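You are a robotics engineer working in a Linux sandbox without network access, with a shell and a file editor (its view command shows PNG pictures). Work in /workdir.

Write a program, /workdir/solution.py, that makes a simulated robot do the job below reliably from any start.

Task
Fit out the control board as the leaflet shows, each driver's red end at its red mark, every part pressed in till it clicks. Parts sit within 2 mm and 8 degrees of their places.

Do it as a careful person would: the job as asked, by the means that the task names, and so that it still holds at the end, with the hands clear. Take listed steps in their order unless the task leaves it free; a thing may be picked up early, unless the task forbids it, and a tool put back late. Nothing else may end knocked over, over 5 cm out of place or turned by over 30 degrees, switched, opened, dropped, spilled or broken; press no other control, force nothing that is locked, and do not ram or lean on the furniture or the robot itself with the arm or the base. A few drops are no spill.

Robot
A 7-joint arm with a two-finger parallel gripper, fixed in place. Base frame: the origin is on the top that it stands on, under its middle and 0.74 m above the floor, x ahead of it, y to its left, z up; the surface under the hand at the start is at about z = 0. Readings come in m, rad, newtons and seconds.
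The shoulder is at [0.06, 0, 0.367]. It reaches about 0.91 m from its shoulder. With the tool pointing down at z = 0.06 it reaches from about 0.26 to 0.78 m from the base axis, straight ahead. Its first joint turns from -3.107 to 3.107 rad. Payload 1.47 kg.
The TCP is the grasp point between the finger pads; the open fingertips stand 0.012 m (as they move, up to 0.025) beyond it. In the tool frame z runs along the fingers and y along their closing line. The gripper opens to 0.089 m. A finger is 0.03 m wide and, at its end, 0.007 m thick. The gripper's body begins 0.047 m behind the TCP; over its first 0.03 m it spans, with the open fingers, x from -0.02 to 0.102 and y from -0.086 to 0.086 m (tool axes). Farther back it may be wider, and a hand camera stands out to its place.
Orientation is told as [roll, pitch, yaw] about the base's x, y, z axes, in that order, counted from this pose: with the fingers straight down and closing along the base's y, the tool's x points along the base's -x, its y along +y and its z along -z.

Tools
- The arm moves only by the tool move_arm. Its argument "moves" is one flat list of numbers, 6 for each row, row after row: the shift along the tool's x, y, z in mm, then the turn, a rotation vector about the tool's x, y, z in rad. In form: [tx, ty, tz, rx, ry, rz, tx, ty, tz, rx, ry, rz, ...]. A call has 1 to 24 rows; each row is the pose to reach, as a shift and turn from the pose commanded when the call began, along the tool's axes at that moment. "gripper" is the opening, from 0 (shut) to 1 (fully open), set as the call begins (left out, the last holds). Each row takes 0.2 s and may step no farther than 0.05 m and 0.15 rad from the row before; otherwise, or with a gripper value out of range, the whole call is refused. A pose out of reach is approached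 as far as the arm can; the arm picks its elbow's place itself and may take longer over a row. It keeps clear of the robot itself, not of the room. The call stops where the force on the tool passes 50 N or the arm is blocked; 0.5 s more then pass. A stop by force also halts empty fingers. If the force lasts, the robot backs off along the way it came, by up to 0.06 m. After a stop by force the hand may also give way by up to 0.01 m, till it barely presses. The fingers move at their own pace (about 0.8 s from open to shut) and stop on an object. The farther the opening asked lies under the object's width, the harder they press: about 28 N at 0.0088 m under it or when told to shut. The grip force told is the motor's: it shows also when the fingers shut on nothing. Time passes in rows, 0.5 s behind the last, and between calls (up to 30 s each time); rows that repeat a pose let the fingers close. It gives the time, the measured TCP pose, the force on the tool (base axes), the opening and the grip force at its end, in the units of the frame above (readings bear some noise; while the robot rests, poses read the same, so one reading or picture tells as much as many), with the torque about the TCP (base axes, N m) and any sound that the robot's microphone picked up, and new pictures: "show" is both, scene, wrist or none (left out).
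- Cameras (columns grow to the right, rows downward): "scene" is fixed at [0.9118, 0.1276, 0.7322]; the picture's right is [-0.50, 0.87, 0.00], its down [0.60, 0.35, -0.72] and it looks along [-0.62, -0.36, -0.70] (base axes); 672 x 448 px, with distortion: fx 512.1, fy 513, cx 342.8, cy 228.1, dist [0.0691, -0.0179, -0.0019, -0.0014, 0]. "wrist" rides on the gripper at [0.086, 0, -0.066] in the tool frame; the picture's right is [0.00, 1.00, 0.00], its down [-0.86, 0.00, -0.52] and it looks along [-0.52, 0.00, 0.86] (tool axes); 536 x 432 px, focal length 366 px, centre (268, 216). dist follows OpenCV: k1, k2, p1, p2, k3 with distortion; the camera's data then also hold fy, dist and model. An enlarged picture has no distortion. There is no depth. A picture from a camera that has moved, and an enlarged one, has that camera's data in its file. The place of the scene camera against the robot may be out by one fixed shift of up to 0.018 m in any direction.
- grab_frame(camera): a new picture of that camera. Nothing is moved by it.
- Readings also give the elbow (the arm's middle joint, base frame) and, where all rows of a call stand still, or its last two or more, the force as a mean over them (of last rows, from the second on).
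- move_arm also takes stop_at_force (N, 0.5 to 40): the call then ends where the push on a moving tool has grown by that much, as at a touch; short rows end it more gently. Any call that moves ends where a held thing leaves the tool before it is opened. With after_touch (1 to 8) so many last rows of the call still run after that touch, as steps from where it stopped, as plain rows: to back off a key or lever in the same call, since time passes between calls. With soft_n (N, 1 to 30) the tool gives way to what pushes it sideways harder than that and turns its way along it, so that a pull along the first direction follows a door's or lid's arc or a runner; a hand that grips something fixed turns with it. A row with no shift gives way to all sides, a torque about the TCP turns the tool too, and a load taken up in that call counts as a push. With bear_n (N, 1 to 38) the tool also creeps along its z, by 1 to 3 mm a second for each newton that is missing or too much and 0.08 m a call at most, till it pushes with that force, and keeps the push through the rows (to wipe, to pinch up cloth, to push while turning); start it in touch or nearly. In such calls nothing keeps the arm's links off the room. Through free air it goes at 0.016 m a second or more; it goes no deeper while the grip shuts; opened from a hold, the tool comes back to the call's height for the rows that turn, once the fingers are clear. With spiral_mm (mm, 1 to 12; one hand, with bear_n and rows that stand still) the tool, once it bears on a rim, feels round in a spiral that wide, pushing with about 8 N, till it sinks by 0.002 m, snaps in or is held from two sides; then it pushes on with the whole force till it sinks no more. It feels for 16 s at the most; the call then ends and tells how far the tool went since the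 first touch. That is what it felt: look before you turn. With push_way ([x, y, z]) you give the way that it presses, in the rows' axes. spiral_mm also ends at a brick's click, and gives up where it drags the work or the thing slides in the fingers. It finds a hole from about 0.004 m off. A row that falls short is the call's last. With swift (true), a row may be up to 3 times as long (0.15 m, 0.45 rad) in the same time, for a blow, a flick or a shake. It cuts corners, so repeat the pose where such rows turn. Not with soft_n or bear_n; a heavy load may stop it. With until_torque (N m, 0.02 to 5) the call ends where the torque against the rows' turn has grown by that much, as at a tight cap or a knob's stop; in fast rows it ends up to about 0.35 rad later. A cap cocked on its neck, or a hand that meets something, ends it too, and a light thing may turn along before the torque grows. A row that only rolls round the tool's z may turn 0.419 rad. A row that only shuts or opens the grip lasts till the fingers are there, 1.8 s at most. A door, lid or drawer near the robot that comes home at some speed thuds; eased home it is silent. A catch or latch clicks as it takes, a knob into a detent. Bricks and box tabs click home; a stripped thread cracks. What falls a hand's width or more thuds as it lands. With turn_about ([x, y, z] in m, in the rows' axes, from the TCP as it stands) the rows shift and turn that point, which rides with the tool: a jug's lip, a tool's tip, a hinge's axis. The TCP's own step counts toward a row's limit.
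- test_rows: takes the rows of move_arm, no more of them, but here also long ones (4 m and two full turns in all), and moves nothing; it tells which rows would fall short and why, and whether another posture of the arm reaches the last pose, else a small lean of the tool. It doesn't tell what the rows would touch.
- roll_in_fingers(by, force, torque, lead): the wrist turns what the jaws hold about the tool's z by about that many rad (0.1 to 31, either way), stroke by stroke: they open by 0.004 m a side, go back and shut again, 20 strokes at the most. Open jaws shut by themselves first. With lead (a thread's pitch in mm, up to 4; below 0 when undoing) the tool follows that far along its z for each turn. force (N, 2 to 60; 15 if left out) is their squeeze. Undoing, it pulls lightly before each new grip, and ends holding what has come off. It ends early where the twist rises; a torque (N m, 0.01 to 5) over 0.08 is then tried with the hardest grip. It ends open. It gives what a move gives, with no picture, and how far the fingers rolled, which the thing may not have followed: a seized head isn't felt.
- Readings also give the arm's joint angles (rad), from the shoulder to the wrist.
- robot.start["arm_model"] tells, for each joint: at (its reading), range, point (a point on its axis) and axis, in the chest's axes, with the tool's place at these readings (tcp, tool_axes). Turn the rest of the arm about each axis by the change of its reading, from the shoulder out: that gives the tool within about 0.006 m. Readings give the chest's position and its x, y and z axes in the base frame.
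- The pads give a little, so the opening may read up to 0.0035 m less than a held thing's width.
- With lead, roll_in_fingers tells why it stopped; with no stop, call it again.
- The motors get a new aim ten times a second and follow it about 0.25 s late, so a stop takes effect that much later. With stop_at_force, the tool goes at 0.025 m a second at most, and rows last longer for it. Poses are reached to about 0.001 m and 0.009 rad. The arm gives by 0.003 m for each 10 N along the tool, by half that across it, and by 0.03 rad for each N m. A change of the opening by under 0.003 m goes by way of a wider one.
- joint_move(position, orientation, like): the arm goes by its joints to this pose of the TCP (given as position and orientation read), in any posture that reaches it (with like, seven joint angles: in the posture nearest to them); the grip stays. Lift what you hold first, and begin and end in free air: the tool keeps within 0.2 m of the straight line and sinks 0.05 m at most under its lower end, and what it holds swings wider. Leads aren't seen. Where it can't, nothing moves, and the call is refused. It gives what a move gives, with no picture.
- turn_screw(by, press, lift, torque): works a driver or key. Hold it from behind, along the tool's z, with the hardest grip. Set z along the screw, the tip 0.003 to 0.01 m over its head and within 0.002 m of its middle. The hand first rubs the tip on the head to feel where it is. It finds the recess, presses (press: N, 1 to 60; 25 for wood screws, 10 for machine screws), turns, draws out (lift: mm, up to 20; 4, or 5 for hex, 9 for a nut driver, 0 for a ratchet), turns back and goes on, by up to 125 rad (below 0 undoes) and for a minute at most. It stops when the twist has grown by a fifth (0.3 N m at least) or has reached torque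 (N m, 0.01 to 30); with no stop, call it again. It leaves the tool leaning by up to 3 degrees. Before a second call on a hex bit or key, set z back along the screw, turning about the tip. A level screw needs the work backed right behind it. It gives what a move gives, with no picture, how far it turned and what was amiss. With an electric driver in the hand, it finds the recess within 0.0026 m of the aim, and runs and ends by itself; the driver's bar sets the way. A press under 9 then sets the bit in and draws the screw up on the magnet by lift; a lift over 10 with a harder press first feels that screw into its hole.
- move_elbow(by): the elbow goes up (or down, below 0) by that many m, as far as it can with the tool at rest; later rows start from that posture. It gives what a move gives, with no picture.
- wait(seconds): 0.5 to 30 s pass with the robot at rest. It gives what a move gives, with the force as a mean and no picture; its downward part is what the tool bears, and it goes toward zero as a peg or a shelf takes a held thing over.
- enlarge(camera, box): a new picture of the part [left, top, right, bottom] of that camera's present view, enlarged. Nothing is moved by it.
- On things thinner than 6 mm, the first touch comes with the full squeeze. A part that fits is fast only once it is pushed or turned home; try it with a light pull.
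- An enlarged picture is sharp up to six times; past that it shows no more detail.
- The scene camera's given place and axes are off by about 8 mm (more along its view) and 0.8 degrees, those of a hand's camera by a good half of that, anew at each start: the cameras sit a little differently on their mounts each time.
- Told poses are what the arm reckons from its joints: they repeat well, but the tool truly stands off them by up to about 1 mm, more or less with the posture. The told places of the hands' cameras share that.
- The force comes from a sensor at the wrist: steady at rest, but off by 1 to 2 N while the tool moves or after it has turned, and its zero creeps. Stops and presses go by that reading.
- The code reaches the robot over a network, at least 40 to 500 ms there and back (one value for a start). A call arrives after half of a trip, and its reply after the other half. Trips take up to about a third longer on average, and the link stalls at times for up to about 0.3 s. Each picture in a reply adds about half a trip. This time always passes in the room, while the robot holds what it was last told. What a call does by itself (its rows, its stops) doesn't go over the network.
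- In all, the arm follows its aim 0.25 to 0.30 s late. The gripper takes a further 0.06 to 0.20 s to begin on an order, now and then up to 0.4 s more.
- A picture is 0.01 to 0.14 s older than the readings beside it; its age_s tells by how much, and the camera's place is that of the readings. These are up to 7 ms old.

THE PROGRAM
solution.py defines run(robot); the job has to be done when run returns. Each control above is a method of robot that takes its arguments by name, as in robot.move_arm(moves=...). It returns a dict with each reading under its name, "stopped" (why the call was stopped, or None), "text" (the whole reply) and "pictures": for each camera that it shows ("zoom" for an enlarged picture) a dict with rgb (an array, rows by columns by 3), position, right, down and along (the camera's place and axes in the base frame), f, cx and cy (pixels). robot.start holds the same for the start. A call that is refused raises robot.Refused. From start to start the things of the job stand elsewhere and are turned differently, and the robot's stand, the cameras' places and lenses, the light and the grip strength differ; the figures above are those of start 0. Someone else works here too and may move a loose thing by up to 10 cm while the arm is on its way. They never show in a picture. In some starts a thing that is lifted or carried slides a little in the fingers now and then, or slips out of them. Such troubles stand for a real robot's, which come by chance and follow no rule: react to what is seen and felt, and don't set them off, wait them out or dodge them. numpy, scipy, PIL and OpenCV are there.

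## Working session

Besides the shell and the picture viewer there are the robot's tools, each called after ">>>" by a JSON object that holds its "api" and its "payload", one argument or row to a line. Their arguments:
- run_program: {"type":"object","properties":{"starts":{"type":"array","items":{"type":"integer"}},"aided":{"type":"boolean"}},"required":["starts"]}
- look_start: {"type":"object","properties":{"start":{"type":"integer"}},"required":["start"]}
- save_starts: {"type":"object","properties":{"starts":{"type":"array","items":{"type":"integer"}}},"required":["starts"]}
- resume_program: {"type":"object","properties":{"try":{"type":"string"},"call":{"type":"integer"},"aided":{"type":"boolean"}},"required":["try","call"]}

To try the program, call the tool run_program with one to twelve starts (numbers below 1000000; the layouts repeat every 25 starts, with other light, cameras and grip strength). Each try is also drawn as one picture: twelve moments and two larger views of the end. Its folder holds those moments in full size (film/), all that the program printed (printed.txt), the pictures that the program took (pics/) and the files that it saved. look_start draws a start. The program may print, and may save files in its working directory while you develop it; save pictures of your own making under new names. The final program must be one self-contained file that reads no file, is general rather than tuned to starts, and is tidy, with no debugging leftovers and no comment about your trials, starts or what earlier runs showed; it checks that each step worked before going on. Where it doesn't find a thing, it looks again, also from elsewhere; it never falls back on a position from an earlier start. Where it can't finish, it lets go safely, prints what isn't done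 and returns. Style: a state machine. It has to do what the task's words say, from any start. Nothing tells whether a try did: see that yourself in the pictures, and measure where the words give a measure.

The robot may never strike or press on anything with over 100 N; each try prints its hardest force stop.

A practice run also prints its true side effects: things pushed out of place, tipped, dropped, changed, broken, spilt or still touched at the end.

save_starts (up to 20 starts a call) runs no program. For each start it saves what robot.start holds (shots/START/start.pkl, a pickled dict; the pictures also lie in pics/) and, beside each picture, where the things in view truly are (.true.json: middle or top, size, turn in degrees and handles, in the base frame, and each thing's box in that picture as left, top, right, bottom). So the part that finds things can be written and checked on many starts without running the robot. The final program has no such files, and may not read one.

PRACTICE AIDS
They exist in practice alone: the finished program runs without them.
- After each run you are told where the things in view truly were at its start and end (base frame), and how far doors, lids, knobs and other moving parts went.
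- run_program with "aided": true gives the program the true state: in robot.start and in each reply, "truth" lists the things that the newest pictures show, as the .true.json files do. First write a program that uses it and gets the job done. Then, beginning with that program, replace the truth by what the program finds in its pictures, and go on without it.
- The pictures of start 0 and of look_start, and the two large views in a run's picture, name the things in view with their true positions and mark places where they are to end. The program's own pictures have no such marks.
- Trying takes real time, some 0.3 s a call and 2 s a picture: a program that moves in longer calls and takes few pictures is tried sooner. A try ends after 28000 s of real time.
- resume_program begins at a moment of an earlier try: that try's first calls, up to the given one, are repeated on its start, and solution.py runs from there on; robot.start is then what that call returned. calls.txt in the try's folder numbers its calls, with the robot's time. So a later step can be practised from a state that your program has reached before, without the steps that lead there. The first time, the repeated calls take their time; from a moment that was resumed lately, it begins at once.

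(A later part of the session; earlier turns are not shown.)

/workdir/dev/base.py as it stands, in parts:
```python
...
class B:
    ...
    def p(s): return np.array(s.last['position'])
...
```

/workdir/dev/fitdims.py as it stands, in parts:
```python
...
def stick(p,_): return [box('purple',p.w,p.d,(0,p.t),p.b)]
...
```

```bash
cd /workdir
python3 - <<'E'
import pickle,numpy as np
from scipy.spatial.transform import Rotation as Rot
R0=np.diag([-1.,1,-1])
def rel(st,p):
    R=Rot.from_euler('xyz',st['orientation']).as_matrix()@R0; C=np.c_[p['right'],p['down'],p['along']]
    N=np.c_[[0,1,0],[-np.cos(.5411),0,-np.sin(.5411)],[-np.sin(.5411),0,np.cos(.5411)]]
    return np.r_[1000*R.T@(p['position']-np.array(st['position'])),1000*Rot.from_matrix(R.T@C@N.T).as_rotvec()].round(1)
for s in range(6):
    st=pickle.load(open(f'shots/{s}/start.pkl','rb')); print(s,rel(st,st['pictures']['wrist']))
S=pickle.load(open('runs/006_start15/shots.pkl','rb'))
for i in (0,1,2,3,7,8,14,21,28,35,42,49,50): print(i,rel(S[i]['state'],S[i]['pic']),S[i]['pic']['position'],S[i]['pic']['along'])
print(S[1]['reply'])
E
```

```text
0 [ 86.    0.8 -64.8   0.8  -1.2   3.5]
1 [ 86.6   0.4 -64.9   1.9  -2.3  -0.8]
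2 [ 87.1   0.  -64.7  -0.   -1.9  -0.8]
3 [ 86.2  -0.1 -65.1   0.1  -1.4   0.4]
4 [ 86.8   0.6 -65.1  -0.8  -3.3   0.6]
5 [ 87.1   0.2 -65.   -0.9  -1.8  -1.4]
0 [ 85.3  -0.3 -65.4  -1.2  -3.4   1.5] [ 0.4287 -0.1419  0.2488] [ 0.0035  0.0014 -1.    ]
1 [ 85.3  -0.  -65.3  -1.2  -3.4   1.5] [ 0.4285 -0.1418  0.2487] [ 0.0035  0.0014 -1.    ]
2 [ 85.5  -0.  -65.3  -1.1  -3.8   1.9] [ 0.4284 -0.1419  0.2488] [ 0.004   0.0015 -1.    ]
3 [ 85.6   0.  -65.3  -1.2  -4.    2.1] [ 0.4283 -0.1419  0.2488] [ 0.0041  0.0016 -1.    ]
7 [ 86.1  -0.6 -64.9  -0.2  -4.4   1.8] [ 0.3478 -0.2219  0.197 ] [ 0.3664  0.371  -0.8533]
8 [ 86.   -0.5 -64.9  -0.   -4.1   2. ] [ 0.3478 -0.2218  0.197 ] [ 0.3664  0.3706 -0.8535]
14 [ 86.   -0.3 -64.8  -0.4  -3.    1.1] [ 0.325  -0.1405  0.2258] [ 0.4314 -0.0058 -0.9021]
21 [ 86.2   0.4 -64.9  -0.6  -2.9   1.4] [ 0.3406 -0.0538  0.2146] [ 0.3628 -0.3631 -0.8582]
28 [ 85.6  -0.1 -65.4  -1.4  -3.2   1.5] [ 0.4276 -0.1395  0.3098] [ 0.0021 -0.0039 -1.    ]
35 [ 85.9   0.2 -65.   -2.7  -0.9   2. ] [ 0.4235 -0.0739  0.2607] [ 0.0447 -0.2632 -0.9637]
42 [ 86.    0.4 -65.2  -1.3  -2.1   2.1] [ 0.4236 -0.0744  0.261 ] [ 0.0435 -0.2608 -0.9644]
49 [ 85.5  -0.7 -65.   -2.6  -4.6   1. ] [ 0.5652 -0.1431  0.2136] [-0.0023 -0.0026 -1.    ]
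50 [ 86.5  -0.5 -65.1   1.3  -3.5   3.1] [ 0.4463 -0.2088  0.1604] [ 0.5956  0.3217 -0.736 ]
{'stopped': None, 'text': '4.00 times; it has an f, cx and cy of its own', '4.00 times; it has an f, cx and cy of its own': ''}
```

```bash
cd /workdir; ls -la . src dev tmp runs
```

```text
.:
total 44
drwxr-xr-x  9 agent agent 4096 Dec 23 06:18 .
drwxr-xr-x 22 root  root  4096 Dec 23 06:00 ..
drwxr-xr-x  2 agent agent 4096 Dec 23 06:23 dev
drwxr-xr-x  2 agent agent 4096 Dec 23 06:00 pics
drwxr-xr-x  7 agent agent 4096 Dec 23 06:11 runs
drwxr-xr-x 32 agent agent 4096 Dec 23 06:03 shots
-rw-r--r--  1 agent agent 3801 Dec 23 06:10 solution.py
drwxr-xr-x  2 agent agent 4096 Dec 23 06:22 src
drwxr-xr-x  3 agent agent 4096 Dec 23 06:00 start0
drwxr-xr-x  2 agent agent 4096 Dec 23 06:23 tmp

dev:
total 48
drwxr-xr-x 2 agent agent 4096 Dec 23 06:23 .
drwxr-xr-x 9 agent agent 4096 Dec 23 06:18 ..
-rw-r--r-- 1 agent agent 1226 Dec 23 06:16 ba.py
-rw-r--r-- 1 agent agent 2390 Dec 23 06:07 base.py
-rw-r--r-- 1 agent agent 1001 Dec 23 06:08 bf.py
-rw-r--r-- 1 agent agent 3393 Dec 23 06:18 core0.py
-rw-r--r-- 1 agent agent 4219 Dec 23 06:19 fitboard.py
-rw-r--r-- 1 agent agent 5039 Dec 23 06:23 fitdims.py
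-rw-r--r-- 1 agent agent 2705 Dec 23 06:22 fitparts.py
-rw-r--r-- 1 agent agent  803 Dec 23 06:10 m.py

runs:
total 28
drwxr-xr-x 7 agent agent 4096 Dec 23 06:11 .
drwxr-xr-x 9 agent agent 4096 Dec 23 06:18 ..
drwxr-xr-x 3 agent agent 4096 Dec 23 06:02 002_start1
drwxr-xr-x 4 agent agent 4096 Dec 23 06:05 004_start0
drwxr-xr-x 4 agent agent 4096 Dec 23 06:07 005_start0
drwxr-xr-x 4 agent agent 4096 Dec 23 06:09 006_start15
drwxr-xr-x 4 agent agent 4096 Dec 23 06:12 007_start0

src:
total 36
drwxr-xr-x 2 agent agent  4096 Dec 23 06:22 .
drwxr-xr-x 9 agent agent  4096 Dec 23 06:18 ..
-rw-r--r-- 1 agent agent  4574 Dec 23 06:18 10_geometry.py
-rw-r--r-- 1 agent agent  2610 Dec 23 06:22 20_models.py
-rw-r--r-- 1 agent agent 12505 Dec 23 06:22 30_vision.py

tmp:
total 256376
drwxr-xr-x 2 agent agent      4096 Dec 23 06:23 .
drwxr-xr-x 9 agent agent      4096 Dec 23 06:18 ..
-rw-r--r-- 1 agent agent   1816099 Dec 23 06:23 a.png
-rw-r--r-- 1 agent agent     46080 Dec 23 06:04 all.txt
-rw-r--r-- 1 agent agent    989281 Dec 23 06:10 b.png
-rw-r--r-- 1 agent agent      2686 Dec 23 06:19 board_fit.pkl
-rw-r--r-- 1 agent agent   3877677 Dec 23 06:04 m_scene0.png
-rw-r--r-- 1 agent agent   3891115 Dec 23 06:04 m_scene1.png
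-rw-r--r-- 1 agent agent   3959952 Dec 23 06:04 m_scene2.png
-rw-r--r-- 1 agent agent   2921911 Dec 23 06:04 m_wrist0.png
-rw-r--r-- 1 agent agent   3018481 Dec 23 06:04 m_wrist1.png
-rw-r--r-- 1 agent agent   2987097 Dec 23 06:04 m_wrist2.png
-rw-r--r-- 1 agent agent       980 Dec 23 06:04 mont.py
-rw-r--r-- 1 agent agent 238986790 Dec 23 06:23 parts_init.pkl
```

```bash
cd /workdir; cat src/10_geometry.py src/20_models.py src/30_vision.py
```

```text
import itertools
import math

import cv2
import numpy as np
from scipy.optimize import least_squares
from scipy.spatial.transform import Rotation

# ----------------------------------------------------------------------------
# Geometry. Lengths are in mm, angles in rad, poses are 4 x 4 matrices.
# ----------------------------------------------------------------------------

EX, EY, EZ = np.eye(3)
DEG = math.pi / 180


def pose(rotation=None, position=(0, 0, 0)):
    T = np.eye(4)
    if rotation is not None:
        T[:3, :3] = rotation
    T[:3, 3] = position
    return T


def inverse(T):
    return pose(T[:3, :3].T, -T[:3, :3].T @ T[:3, 3])


def apply(T, points):
    return np.asarray(points, float) @ T[:3, :3].T + T[:3, 3]


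def turn(vector):
    return cv2.Rodrigues(np.asarray(vector, float))[0]


def rotvec(R):
    return Rotation.from_matrix(R).as_rotvec()


def unit(v):
    return v / np.maximum(np.linalg.norm(v, axis=-1, keepdims=True), 1e-12)


def wrap(angle):
    return (angle + math.pi) % (2 * math.pi) - math.pi


def shifted(T, shift):
    return pose(T[:3, :3], T[:3, 3] + shift)


def nudged(T, twist):
    """T shifted by twist[:3] and turned about its own origin by twist[3:]."""
    return pose(turn(twist[3:]) @ T[:3, :3], T[:3, 3] + twist[:3])


def difference(A, B):
    """The twist that takes B to A."""
    return np.r_[A[:3, 3] - B[:3, 3], rotvec(A[:3, :3] @ B[:3, :3].T)]


def flat_pose(x, y, yaw, z=0.0):
    return pose(turn(EZ * yaw), (x, y, z))


def heading(v):
    return math.atan2(v[1], v[0])


def box(material, x, y, z, bevel=0.0):
    """A box by its extents; a single number stands for a size about zero."""
    spans = [(-s / 2, s / 2) if np.isscalar(s) else s for s in (x, y, z)]
    return material, [s[0] for s in spans], [s[1] for s in spans], bevel


def span(middle, size):
    return middle - size / 2, middle + size / 2


CORNERS = np.array(list(itertools.product((0, 1), repeat=3)))


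class Shape:
    """A rigid thing made of coloured boxes, with points sampled on their edges."""

    def __init__(self, boxes, spacing=1.0):
        self.boxes = boxes
        self.material = np.array([MATERIALS.index(b[0]) for b in boxes])
        self.lo = np.array([b[1] for b in boxes], float)
        self.hi = np.array([b[2] for b in boxes], float)
        self.bevel = np.array([b[3] for b in boxes], float)
        self.corners = self.lo[:, None] + CORNERS * (self.hi - self.lo)[:, None]
        self.low, self.high = self.lo.min(0), self.hi.max(0)
        self.middle = (self.low + self.high) / 2
        self.radius = np.linalg.norm(self.high - self.low) / 2
        rows = []
        for k, axis, s, t in itertools.product(range(len(boxes)), range(3), (0, 1), (0, 1)):
            length = self.hi[k, axis] - self.lo[k, axis]
            usable = length - 2 * self.bevel[k] - 0.5
            if usable < 0.1:
                continue
            count = max(1, round(usable / spacing))
            for share in 0.5 + ((np.arange(count) + 0.5) / count - 0.5) * usable / length:
                rows.append((k, axis, s, t, share))
        self.edge_rows = rows = np.array(rows)
        self.edge_box, axis = rows[:, 0].astype(int), rows[:, 1].astype(int)
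        self.along = np.eye(3)[axis]
        first, second = np.eye(3)[(axis + 1) % 3], np.eye(3)[(axis + 2) % 3]
        self.side1, self.side2 = first * (2 * rows[:, 2:3] - 1), second * (2 * rows[:, 3:4] - 1)
        self.share = first * rows[:, 2:3] + second * rows[:, 3:4] + self.along * rows[:, 4:5]
        self.edge = self.lo[self.edge_box] + self.share * (self.hi - self.lo)[self.edge_box]

    def cast(self, origin, rays, shrink=0.0):
        """For each ray: where it first meets a box (in ray lengths), the box, the face's axis."""
        inv = (1 / np.where(np.abs(rays) < 1e-9, 1e-9, rays)).astype(np.float32)
        inset = np.minimum(shrink, 0.45 * (self.hi - self.lo))
        lo, hi = (self.lo + inset - origin).astype(np.float32), (self.hi - inset - origin).astype(np.float32)
        enter, leave = [], None
        for axis in range(3):
            a, b = inv[:, axis, None] * lo[:, axis], inv[:, axis, None] * hi[:, axis]
            enter.append(np.minimum(a, b))
            leave = np.maximum(a, b) if leave is None else np.minimum(leave, np.maximum(a, b))
        depth = np.maximum(np.maximum(enter[0], enter[1]), enter[2])
        depth[(depth > leave) | (leave < 0)] = np.inf
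        hit, index = depth.argmin(1), np.arange(len(rays))
        return depth[index, hit], hit, np.argmax([e[index, hit] for e in enter], axis=0)

# ----------------------------------------------------------------------------
# What the things look like.
# ----------------------------------------------------------------------------

# Hue and its tolerance (degrees), range of saturation, range of brightness,
# all after the picture has been balanced on the table top.
LOOKS = {
    "none": (0, 400, 9, 9, 9, 9),
    "blue": (220, 19, 0.45, 9, 0.04, 9),
    "gold": (38, 18, 0.52, 9, 0.08, 9),
    "red": (2, 14, 0.45, 9, 0.10, 9),
    "yellow": (47, 11, 0.55, 9, 0.15, 9),
    "green": (122, 23, 0.34, 9, 0.10, 9),
    "orange": (24, 12, 0.58, 9, 0.12, 9),
    "purple": (278, 28, 0.30, 9, 0.08, 9),
    "teal": (193, 13, 0.40, 9, 0.10, 9),
    "pcb": (125, 45, 0.24, 9, -9, 0.50),
    "white": (0, 400, -9, 0.25, 0.58, 9),
    "black": (0, 400, -9, 0.32, -9, 0.30),
    "metal": (0, 400, -9, 0.45, -9, 9),
    "grey": (0, 400, -9, 0.10, 0.25, 0.85),
}
MATERIALS = list(LOOKS)
LOOK_TABLE = np.array(list(LOOKS.values()), np.float32)
COLOURED = (LOOK_TABLE[:, 1] < 30)
TABLE_COLOUR = np.array([0.47, 0.50, 0.41], np.float32)

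FILM = 0.02   # thickness given to prints and labels


def driver_boxes(sink, pcb):
    boxes = [box(sink, 11.0, (-8.5, 5.5), (4.1, 6.4)),
             box(pcb, 15.2, (-10.15, 6.65), (2.5, 4.1), 0.15), box("red", 15.2, (6.65, 10.15), (2.5, 4.1), 0.15)]
    boxes += [box(sink, 11.0, span(-1.5 + (k - 2.5) * 2.56, 1.15), (6.4, 17.1), 0.1) for k in range(6)]
    for x in (-6.35, 6.35):
        boxes.append(box("black", span(x, 2.5), 20.3, (0, 2.5), 0.15))
        boxes += [box("gold", span(x, 0.7), span((k - 3.5) * 2.54, 0.7), (-6.0, 0)) for k in range(8)]
    return boxes


def fuse_boxes(colour):
    return [box(colour, 19.1, 4.0, (0, 10.3), 0.4), box(colour, 19.1, 5.0, (10.3, 12.1), 0.4),
            box("metal", span(-4.65, 5.2), 0.65, (-6.5, 0)), box("metal", span(4.65, 5.2), 0.65, (-6.5, 0))]


def plug_boxes(poles):
    half = 1.5 + 2.54 * poles
    boxes = [box("green", 2 * half, 15.0, (0, 12.0), 0.4), box("green", (1.2 - half, half - 4.0), 5.4, (-8.0, 0), 0.3),
             box("green", (half - 1.5, half - 0.2), (0.9, 2.7), (-8.0, 0), 0.3)]
    for k in range(poles):
        x = (k - (poles - 1) / 2) * 5.08
        boxes.append(box("black", span(x, 3.4), span(2.0, 4.0), (12.0, 12.0 + FILM)))
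    return boxes


def relay_boxes():
    return [box("orange", 29.0, 13.0, (0, 15.7), 0.6), box("metal", span(-10.0, 0.8), 6.3, (-7.5, 0)),
            box("metal", span(7.0, 6.3), 0.8, (-7.5, 0))]


def stick_boxes():
    return [box("purple", 18.0, 9.0, (0, 34.0), 2.0), box("metal", 12.0, 4.5, (-10.0, 0))]

# ----------------------------------------------------------------------------
# Vision: pictures, and fitting the shapes to them.
# ----------------------------------------------------------------------------


def ramp(x, width):
    return np.clip(0.5 + x / width, 0, 1)


def likeness(hsv, material):
    """How much pixels look like a material (an index, or an array of them), from 0 to 1."""
    hue, spread, s0, s1, v0, v1 = np.moveaxis(LOOK_TABLE[material], -1, 0)
    h, s, v = np.moveaxis(hsv, -1, 0)
    return (ramp(spread - np.abs((h - hue + 180) % 360 - 180), 8) * ramp(np.minimum(s - s0, s1 - s), 0.12)
            * ramp(v - v0, 0.06) * ramp(v1 - v, 0.12))


def to_hsv(image):
    return cv2.cvtColor(np.maximum(image, 1e-3), cv2.COLOR_RGB2HSV)


class View:
    """A picture with the pose of its camera (x right, y down, z ahead)."""

    def __init__(self, picture, correction=None, gains=1.0):
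        self.rgb, self.gains = picture["rgb"], gains
        self.height, self.width = self.rgb.shape[:2]
        u, _, vt = np.linalg.svd(np.column_stack([picture[k] for k in ("right", "down", "along")]))
        self.told = pose(u @ vt, 1000 * np.asarray(picture["position"]))
        self.T = self.told if correction is None else self.told @ correction
        self.f, self.centre = picture["f"], np.array([picture["cx"], picture["cy"]]) - 0.5
        self.hiding = []   # (shape, pose) of known things that may hide others
        self.blurred = {}

    @property
    def eye(self):
        return self.T[:3, 3]

    def image(self, blur=0.7):
        if blur not in self.blurred:
            self.blurred[blur] = cv2.GaussianBlur(self.rgb * np.float32(self.gains / 255), (0, 0), blur)
        return self.blurred[blur]

    def sample(self, uv, blur=0.7):
        uv = uv.astype(np.float32)
        return cv2.remap(self.image(blur), uv[..., 0], uv[..., 1], cv2.INTER_LINEAR, borderMode=cv2.BORDER_REPLICATE)

    def project(self, points):
        local = (points - self.eye) @ self.T[:3, :3]
        return self.centre + self.f * local[..., :2] / np.maximum(local[..., 2:], 1.0)

    def rays(self, uv):
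        xy = (uv - self.centre) / self.f
        return np.concatenate([xy, np.ones_like(xy[..., :1])], -1) @ self.T[:3, :3].T

    def on_level(self, uv, z):
        rays = self.rays(np.asarray(uv, float))
        return self.eye + rays * ((z - self.eye[2]) / np.minimum(rays[..., 2:], -1e-3))

    def shows(self, uv, margin=0):
        return ((uv >= margin) & (uv <= [self.width - 1 - margin, self.height - 1 - margin])).all(-1)

    def scale_at(self, point):
        """Pixels to the mm."""
        return self.f / max((point - self.eye) @ self.T[:3, 2], 1.0)

    def hidden_from(self, rays):
        """How far along each ray a known thing begins to hide the rest."""
        depth = np.full(len(rays), np.inf)
        for shape, T in self.hiding:
            depth = np.minimum(depth, shape.cast(apply(inverse(T), self.eye), rays @ T[:3, :3])[0])
        return depth


class Edges:
    """The edge points of a shape that a view should show, and where the picture has them."""

    def __init__(self, shape, T, view, limit=500):
        self.view, self.shape = view, shape
        eye = apply(inverse(T), view.eye)
        sight = unit(eye - shape.edge)
        facing1, facing2 = (sight * shape.side1).sum(1) > 0, (sight * shape.side2).sum(1) > 0
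        index = np.flatnonzero((facing1 | facing2) & view.shows(view.project(apply(T, shape.edge)), 4))
        if len(index) > 2 * limit:
            index = index[np.linspace(0, len(index) - 1, 2 * limit).astype(int)]
        index = index[shape.cast(eye, shape.edge[index] - eye, 0.03)[0] > 1]
        index = index[view.hidden_from(apply(T, shape.edge[index]) - view.eye) > 1]
        points, outward = shape.edge[index], shape.side1[index] + shape.side2[index]
        across = unit(np.cross(shape.along[index], sight[index]))
        across *= np.where((across * outward).sum(1) < 0, -1, 1)[:, None]
        step = across * 1.5 / view.scale_at(T[:3, 3])
        faces = []
        for side in (-step, step):
            depth, hit, axis = shape.cast(eye, points + side - eye)
            faces.append(np.where(np.isfinite(depth), 3 * shape.material[hit] + axis, 0))
        keep = faces[0] != faces[1]
        crease = (facing1 & facing2)[index, None]
        self.rounding = (np.where(crease, unit(outward), across) - outward)[keep]
        self.index, self.across = index[keep], across[keep]
        self.inner, self.outer = faces[0][keep] // 3, faces[1][keep] // 3
        self.points = points[keep] + self.rounding * shape.bevel[shape.edge_box[self.index], None]

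    def search(self, T, reach):
        """Look across each edge, up to reach mm to both sides, for the best step of colour."""
        view, rows = self.view, np.arange(len(self.index))
        uv = view.project(apply(T, self.points))
        tangent = unit(view.project(apply(T, self.points + 0.1 * self.shape.along[self.index])) - uv)
        normal = tangent[:, ::-1] * [-1, 1]
        normal *= np.sign(((view.project(apply(T, self.points + 0.1 * self.across)) - uv) * normal).sum(1))[:, None]
        self.reach = max(reach * view.scale_at(T[:3, 3]), 1.5)
        pitch = 0.5 if self.reach < 7 else 1.0
        offsets = pitch * np.arange(-math.ceil(self.reach / pitch) - 5, math.ceil(self.reach / pitch) + 6)
        line = uv[:, None] + offsets[:, None] * normal[:, None]
        profile = sum(view.sample(line + k * tangent[:, None]) for k in (-1.5, 0, 1.5)) / 3
        slope = np.linalg.norm(profile[:, 2:] - profile[:, :-2], axis=2)[:, 3:-3] / (2 * pitch)
        hsv = to_hsv(profile)
        inside = likeness(hsv, self.inner[:, None]) - likeness(hsv, self.outer[:, None])
        agreement = np.clip(inside[:, :-10] - inside[:, 10:], -0.2, 1)
        peak = slope[:, 1:-1] * (slope[:, 1:-1] >= np.maximum(slope[:, 2:], slope[:, :-2]))
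        offsets = offsets[5:-5]
        merit = np.sqrt(peak) * (0.3 + agreement) * np.exp(-(offsets / self.reach) ** 2)
        best = merit.argmax(1)
        a, b, c = (slope[rows, best + k] for k in range(3))
        self.miss = offsets[best] + pitch * np.clip(0.5 * (a - c) / np.minimum(a - 2 * b + c, -1e-9), -0.5, 0.5)
        self.found, self.normal = uv + self.miss[:, None] * normal, normal
        self.strength = np.clip(peak[rows, best] / 0.012 - 0.4, 0, 1)
        self.weight = self.strength * (0.25 + 0.75 * np.maximum(agreement[rows, best], 0))
        self.weight *= np.where(self.inner == self.outer, 0.5, 1)

    def linearised(self, T):
        """Residuals in pixels, and their derivatives by a twist of the shape."""
        view, points = self.view, apply(T, self.points)
        local = (points - view.eye) @ view.T[:3, :3]
        xy = local[:, :2] / local[:, 2:]
        gradient = (np.c_[self.normal, -(self.normal * xy).sum(1)] * view.f / local[:, 2:]) @ view.T[:3, :3].T
        residual = ((view.centre + view.f * xy - self.found) * self.normal).sum(1)
        return residual, np.c_[gradient, np.cross(points - T[:3, 3], gradient)]


def stiffness(shift, twist, axes=None):
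    """The weight matrix of a prior with these standard deviations (along the given axes)."""
    axes = np.kron(np.eye(2), np.eye(3) if axes is None else axes)
    return axes @ np.diag(1 / np.r_[np.broadcast_to(shift, 3), np.broadcast_to(twist, 3)] ** 2) @ axes.T


def fit_edges(shape, T, views, prior, reaches, anchor=None, limit=500):
    """Move a shape till its edges lie on those in the views. Gives the pose, its weight matrix
    and the share of the edges that were found in place."""
    anchor = T if anchor is None else anchor
    weight, support = prior, 0.0
    for reach in reaches:
        sets = [e for e in (Edges(shape, T, view, limit) for view in views) if len(e.index) > 5]
        if not sets:
            break
        for edges in sets:
            edges.search(T, reach)
        residual, jacobian = (np.concatenate(x) for x in zip(*(e.linearised(T) for e in sets)))
        trust = np.concatenate([e.weight for e in sets])
        scale = np.concatenate([np.full(len(e.index), max(e.reach / 4, 0.5)) for e in sets])
        offset, step = difference(T, anchor), np.zeros(6)
        for widen in (3, 2, 1.5, 1, 1, 1):
            w = 0.1 * trust / ((widen * scale) ** 2 + (residual + jacobian @ step) ** 2)
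            weight = (jacobian.T * w) @ jacobian + prior
            step = -np.linalg.solve(weight, (jacobian.T * w) @ residual + prior @ offset)
        T = nudged(T, step)
        counts = np.concatenate([np.where(e.inner == e.outer, 0.3, 1) for e in sets])
        close = np.exp(-((residual + jacobian @ step) / np.maximum(2 * scale, 1.5)) ** 2)
        support = np.average(close * np.concatenate([e.strength for e in sets]), weights=counts)
    return T, weight, support


class Patch:
    """A square of a view about a point, resampled, for comparing areas of colour with a shape."""

    def __init__(self, view, middle, radius, cell):
        self.view, self.middle, self.cell = view, middle, cell
        self.pitch = cell * view.scale_at(middle)
        steps = np.arange(-round(radius / cell), round(radius / cell) + 1) * self.pitch
        self.uv = view.project(middle) + np.stack(np.meshgrid(steps, steps), -1)
        self.hsv = to_hsv(view.sample(self.uv, max(0.7, round(0.8 * self.pitch) / 2)))
        self.rays = view.rays(self.uv)
        self.hidden = view.hidden_from(self.rays.reshape(-1, 3)).reshape(self.uv.shape[:2])
        self.usable = view.shows(self.uv) & (self.hidden > (middle - view.eye) @ view.T[:3, 2])
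        self.maps = {}

    def likeness(self, material):
        if material not in self.maps:
            self.maps[material] = likeness(self.hsv, material)
        return self.maps[material]

    def draw(self, shape, T):
        """The materials that the shape would show: a window of the patch, and its labels."""
        cells = (self.view.project(apply(T, shape.corners.reshape(-1, 3))) - self.uv[0, 0]) / self.pitch
        x0, y0 = np.clip(np.floor(cells.min(0)), 0, len(self.uv) - 1).astype(int)
        x1, y1 = np.clip(np.ceil(cells.max(0)), 0, len(self.uv) - 1).astype(int) + 1
        window = np.s_[y0:y1, x0:x1]
        depth, hit, _ = shape.cast(apply(inverse(T), self.view.eye), self.rays[window].reshape(-1, 3) @ T[:3, :3])
        seen = np.isfinite(depth) & (depth < self.hidden[window].ravel())
        return window, np.where(seen, shape.material[hit], 0).reshape(y1 - y0, x1 - x0)

    def gain(self, material, colours):
        """What each cell speaks for showing this material rather than the background."""
        key = (material, colours)
        if key not in self.maps:
            claimed = np.max([self.likeness(c) for c in colours], axis=0)
            own = self.likeness(material)
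            if COLOURED[material]:
                gain = own + claimed - 1
            elif MATERIALS[material] == "metal":
                gain = 0 * own
            else:
                gain = 0.6 * own * (1 - claimed) - 0.3
            self.maps[key] = (gain * self.usable).astype(np.float32)
        return self.maps[key]

    def slide(self, shape, T, colours):
        """Slide the shape over the patch to where it suits best. Gives its merit and pose."""
        window, labels = self.draw(shape, T)
        total = sum(cv2.matchTemplate(self.gain(m, colours), (labels == m).astype(np.float32), cv2.TM_CCORR)
                    for m in set(shape.material))
        _, merit, _, (x, y) = cv2.minMaxLoc(total)
        shift = self.view.T[:3, :2] @ [x - window[1].start, y - window[0].start] * self.cell
        return merit * self.cell ** 2, shifted(T, shift)

    def compare(self, shape, T, colours):
        """The merit of a pose (mm^2), and how well the area of the shape's own colour is matched (0 to 1)."""
        window, labels = self.draw(shape, T)
        merit = sum(self.gain(m, colours)[window][labels == m].sum() for m in set(shape.material))
        own = ((labels == colours[0]) & self.usable[window]).astype(np.uint8)
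        near = cv2.dilate(np.pad(own, 6), np.ones((13, 13), np.uint8)) > 0
        seen = np.pad(self.likeness(colours[0]) * self.usable, 6)
        seen = seen[window[0].start:window[0].stop + 12, window[1].start:window[1].stop + 12]
        other = np.pad((labels != colours[0]) & (labels > 0), 6)
        common = (seen * np.pad(own, 6)).sum()
        return merit * self.cell ** 2, common / max(own.sum() + (seen * (near & ~other)).sum() - common, 1)
```

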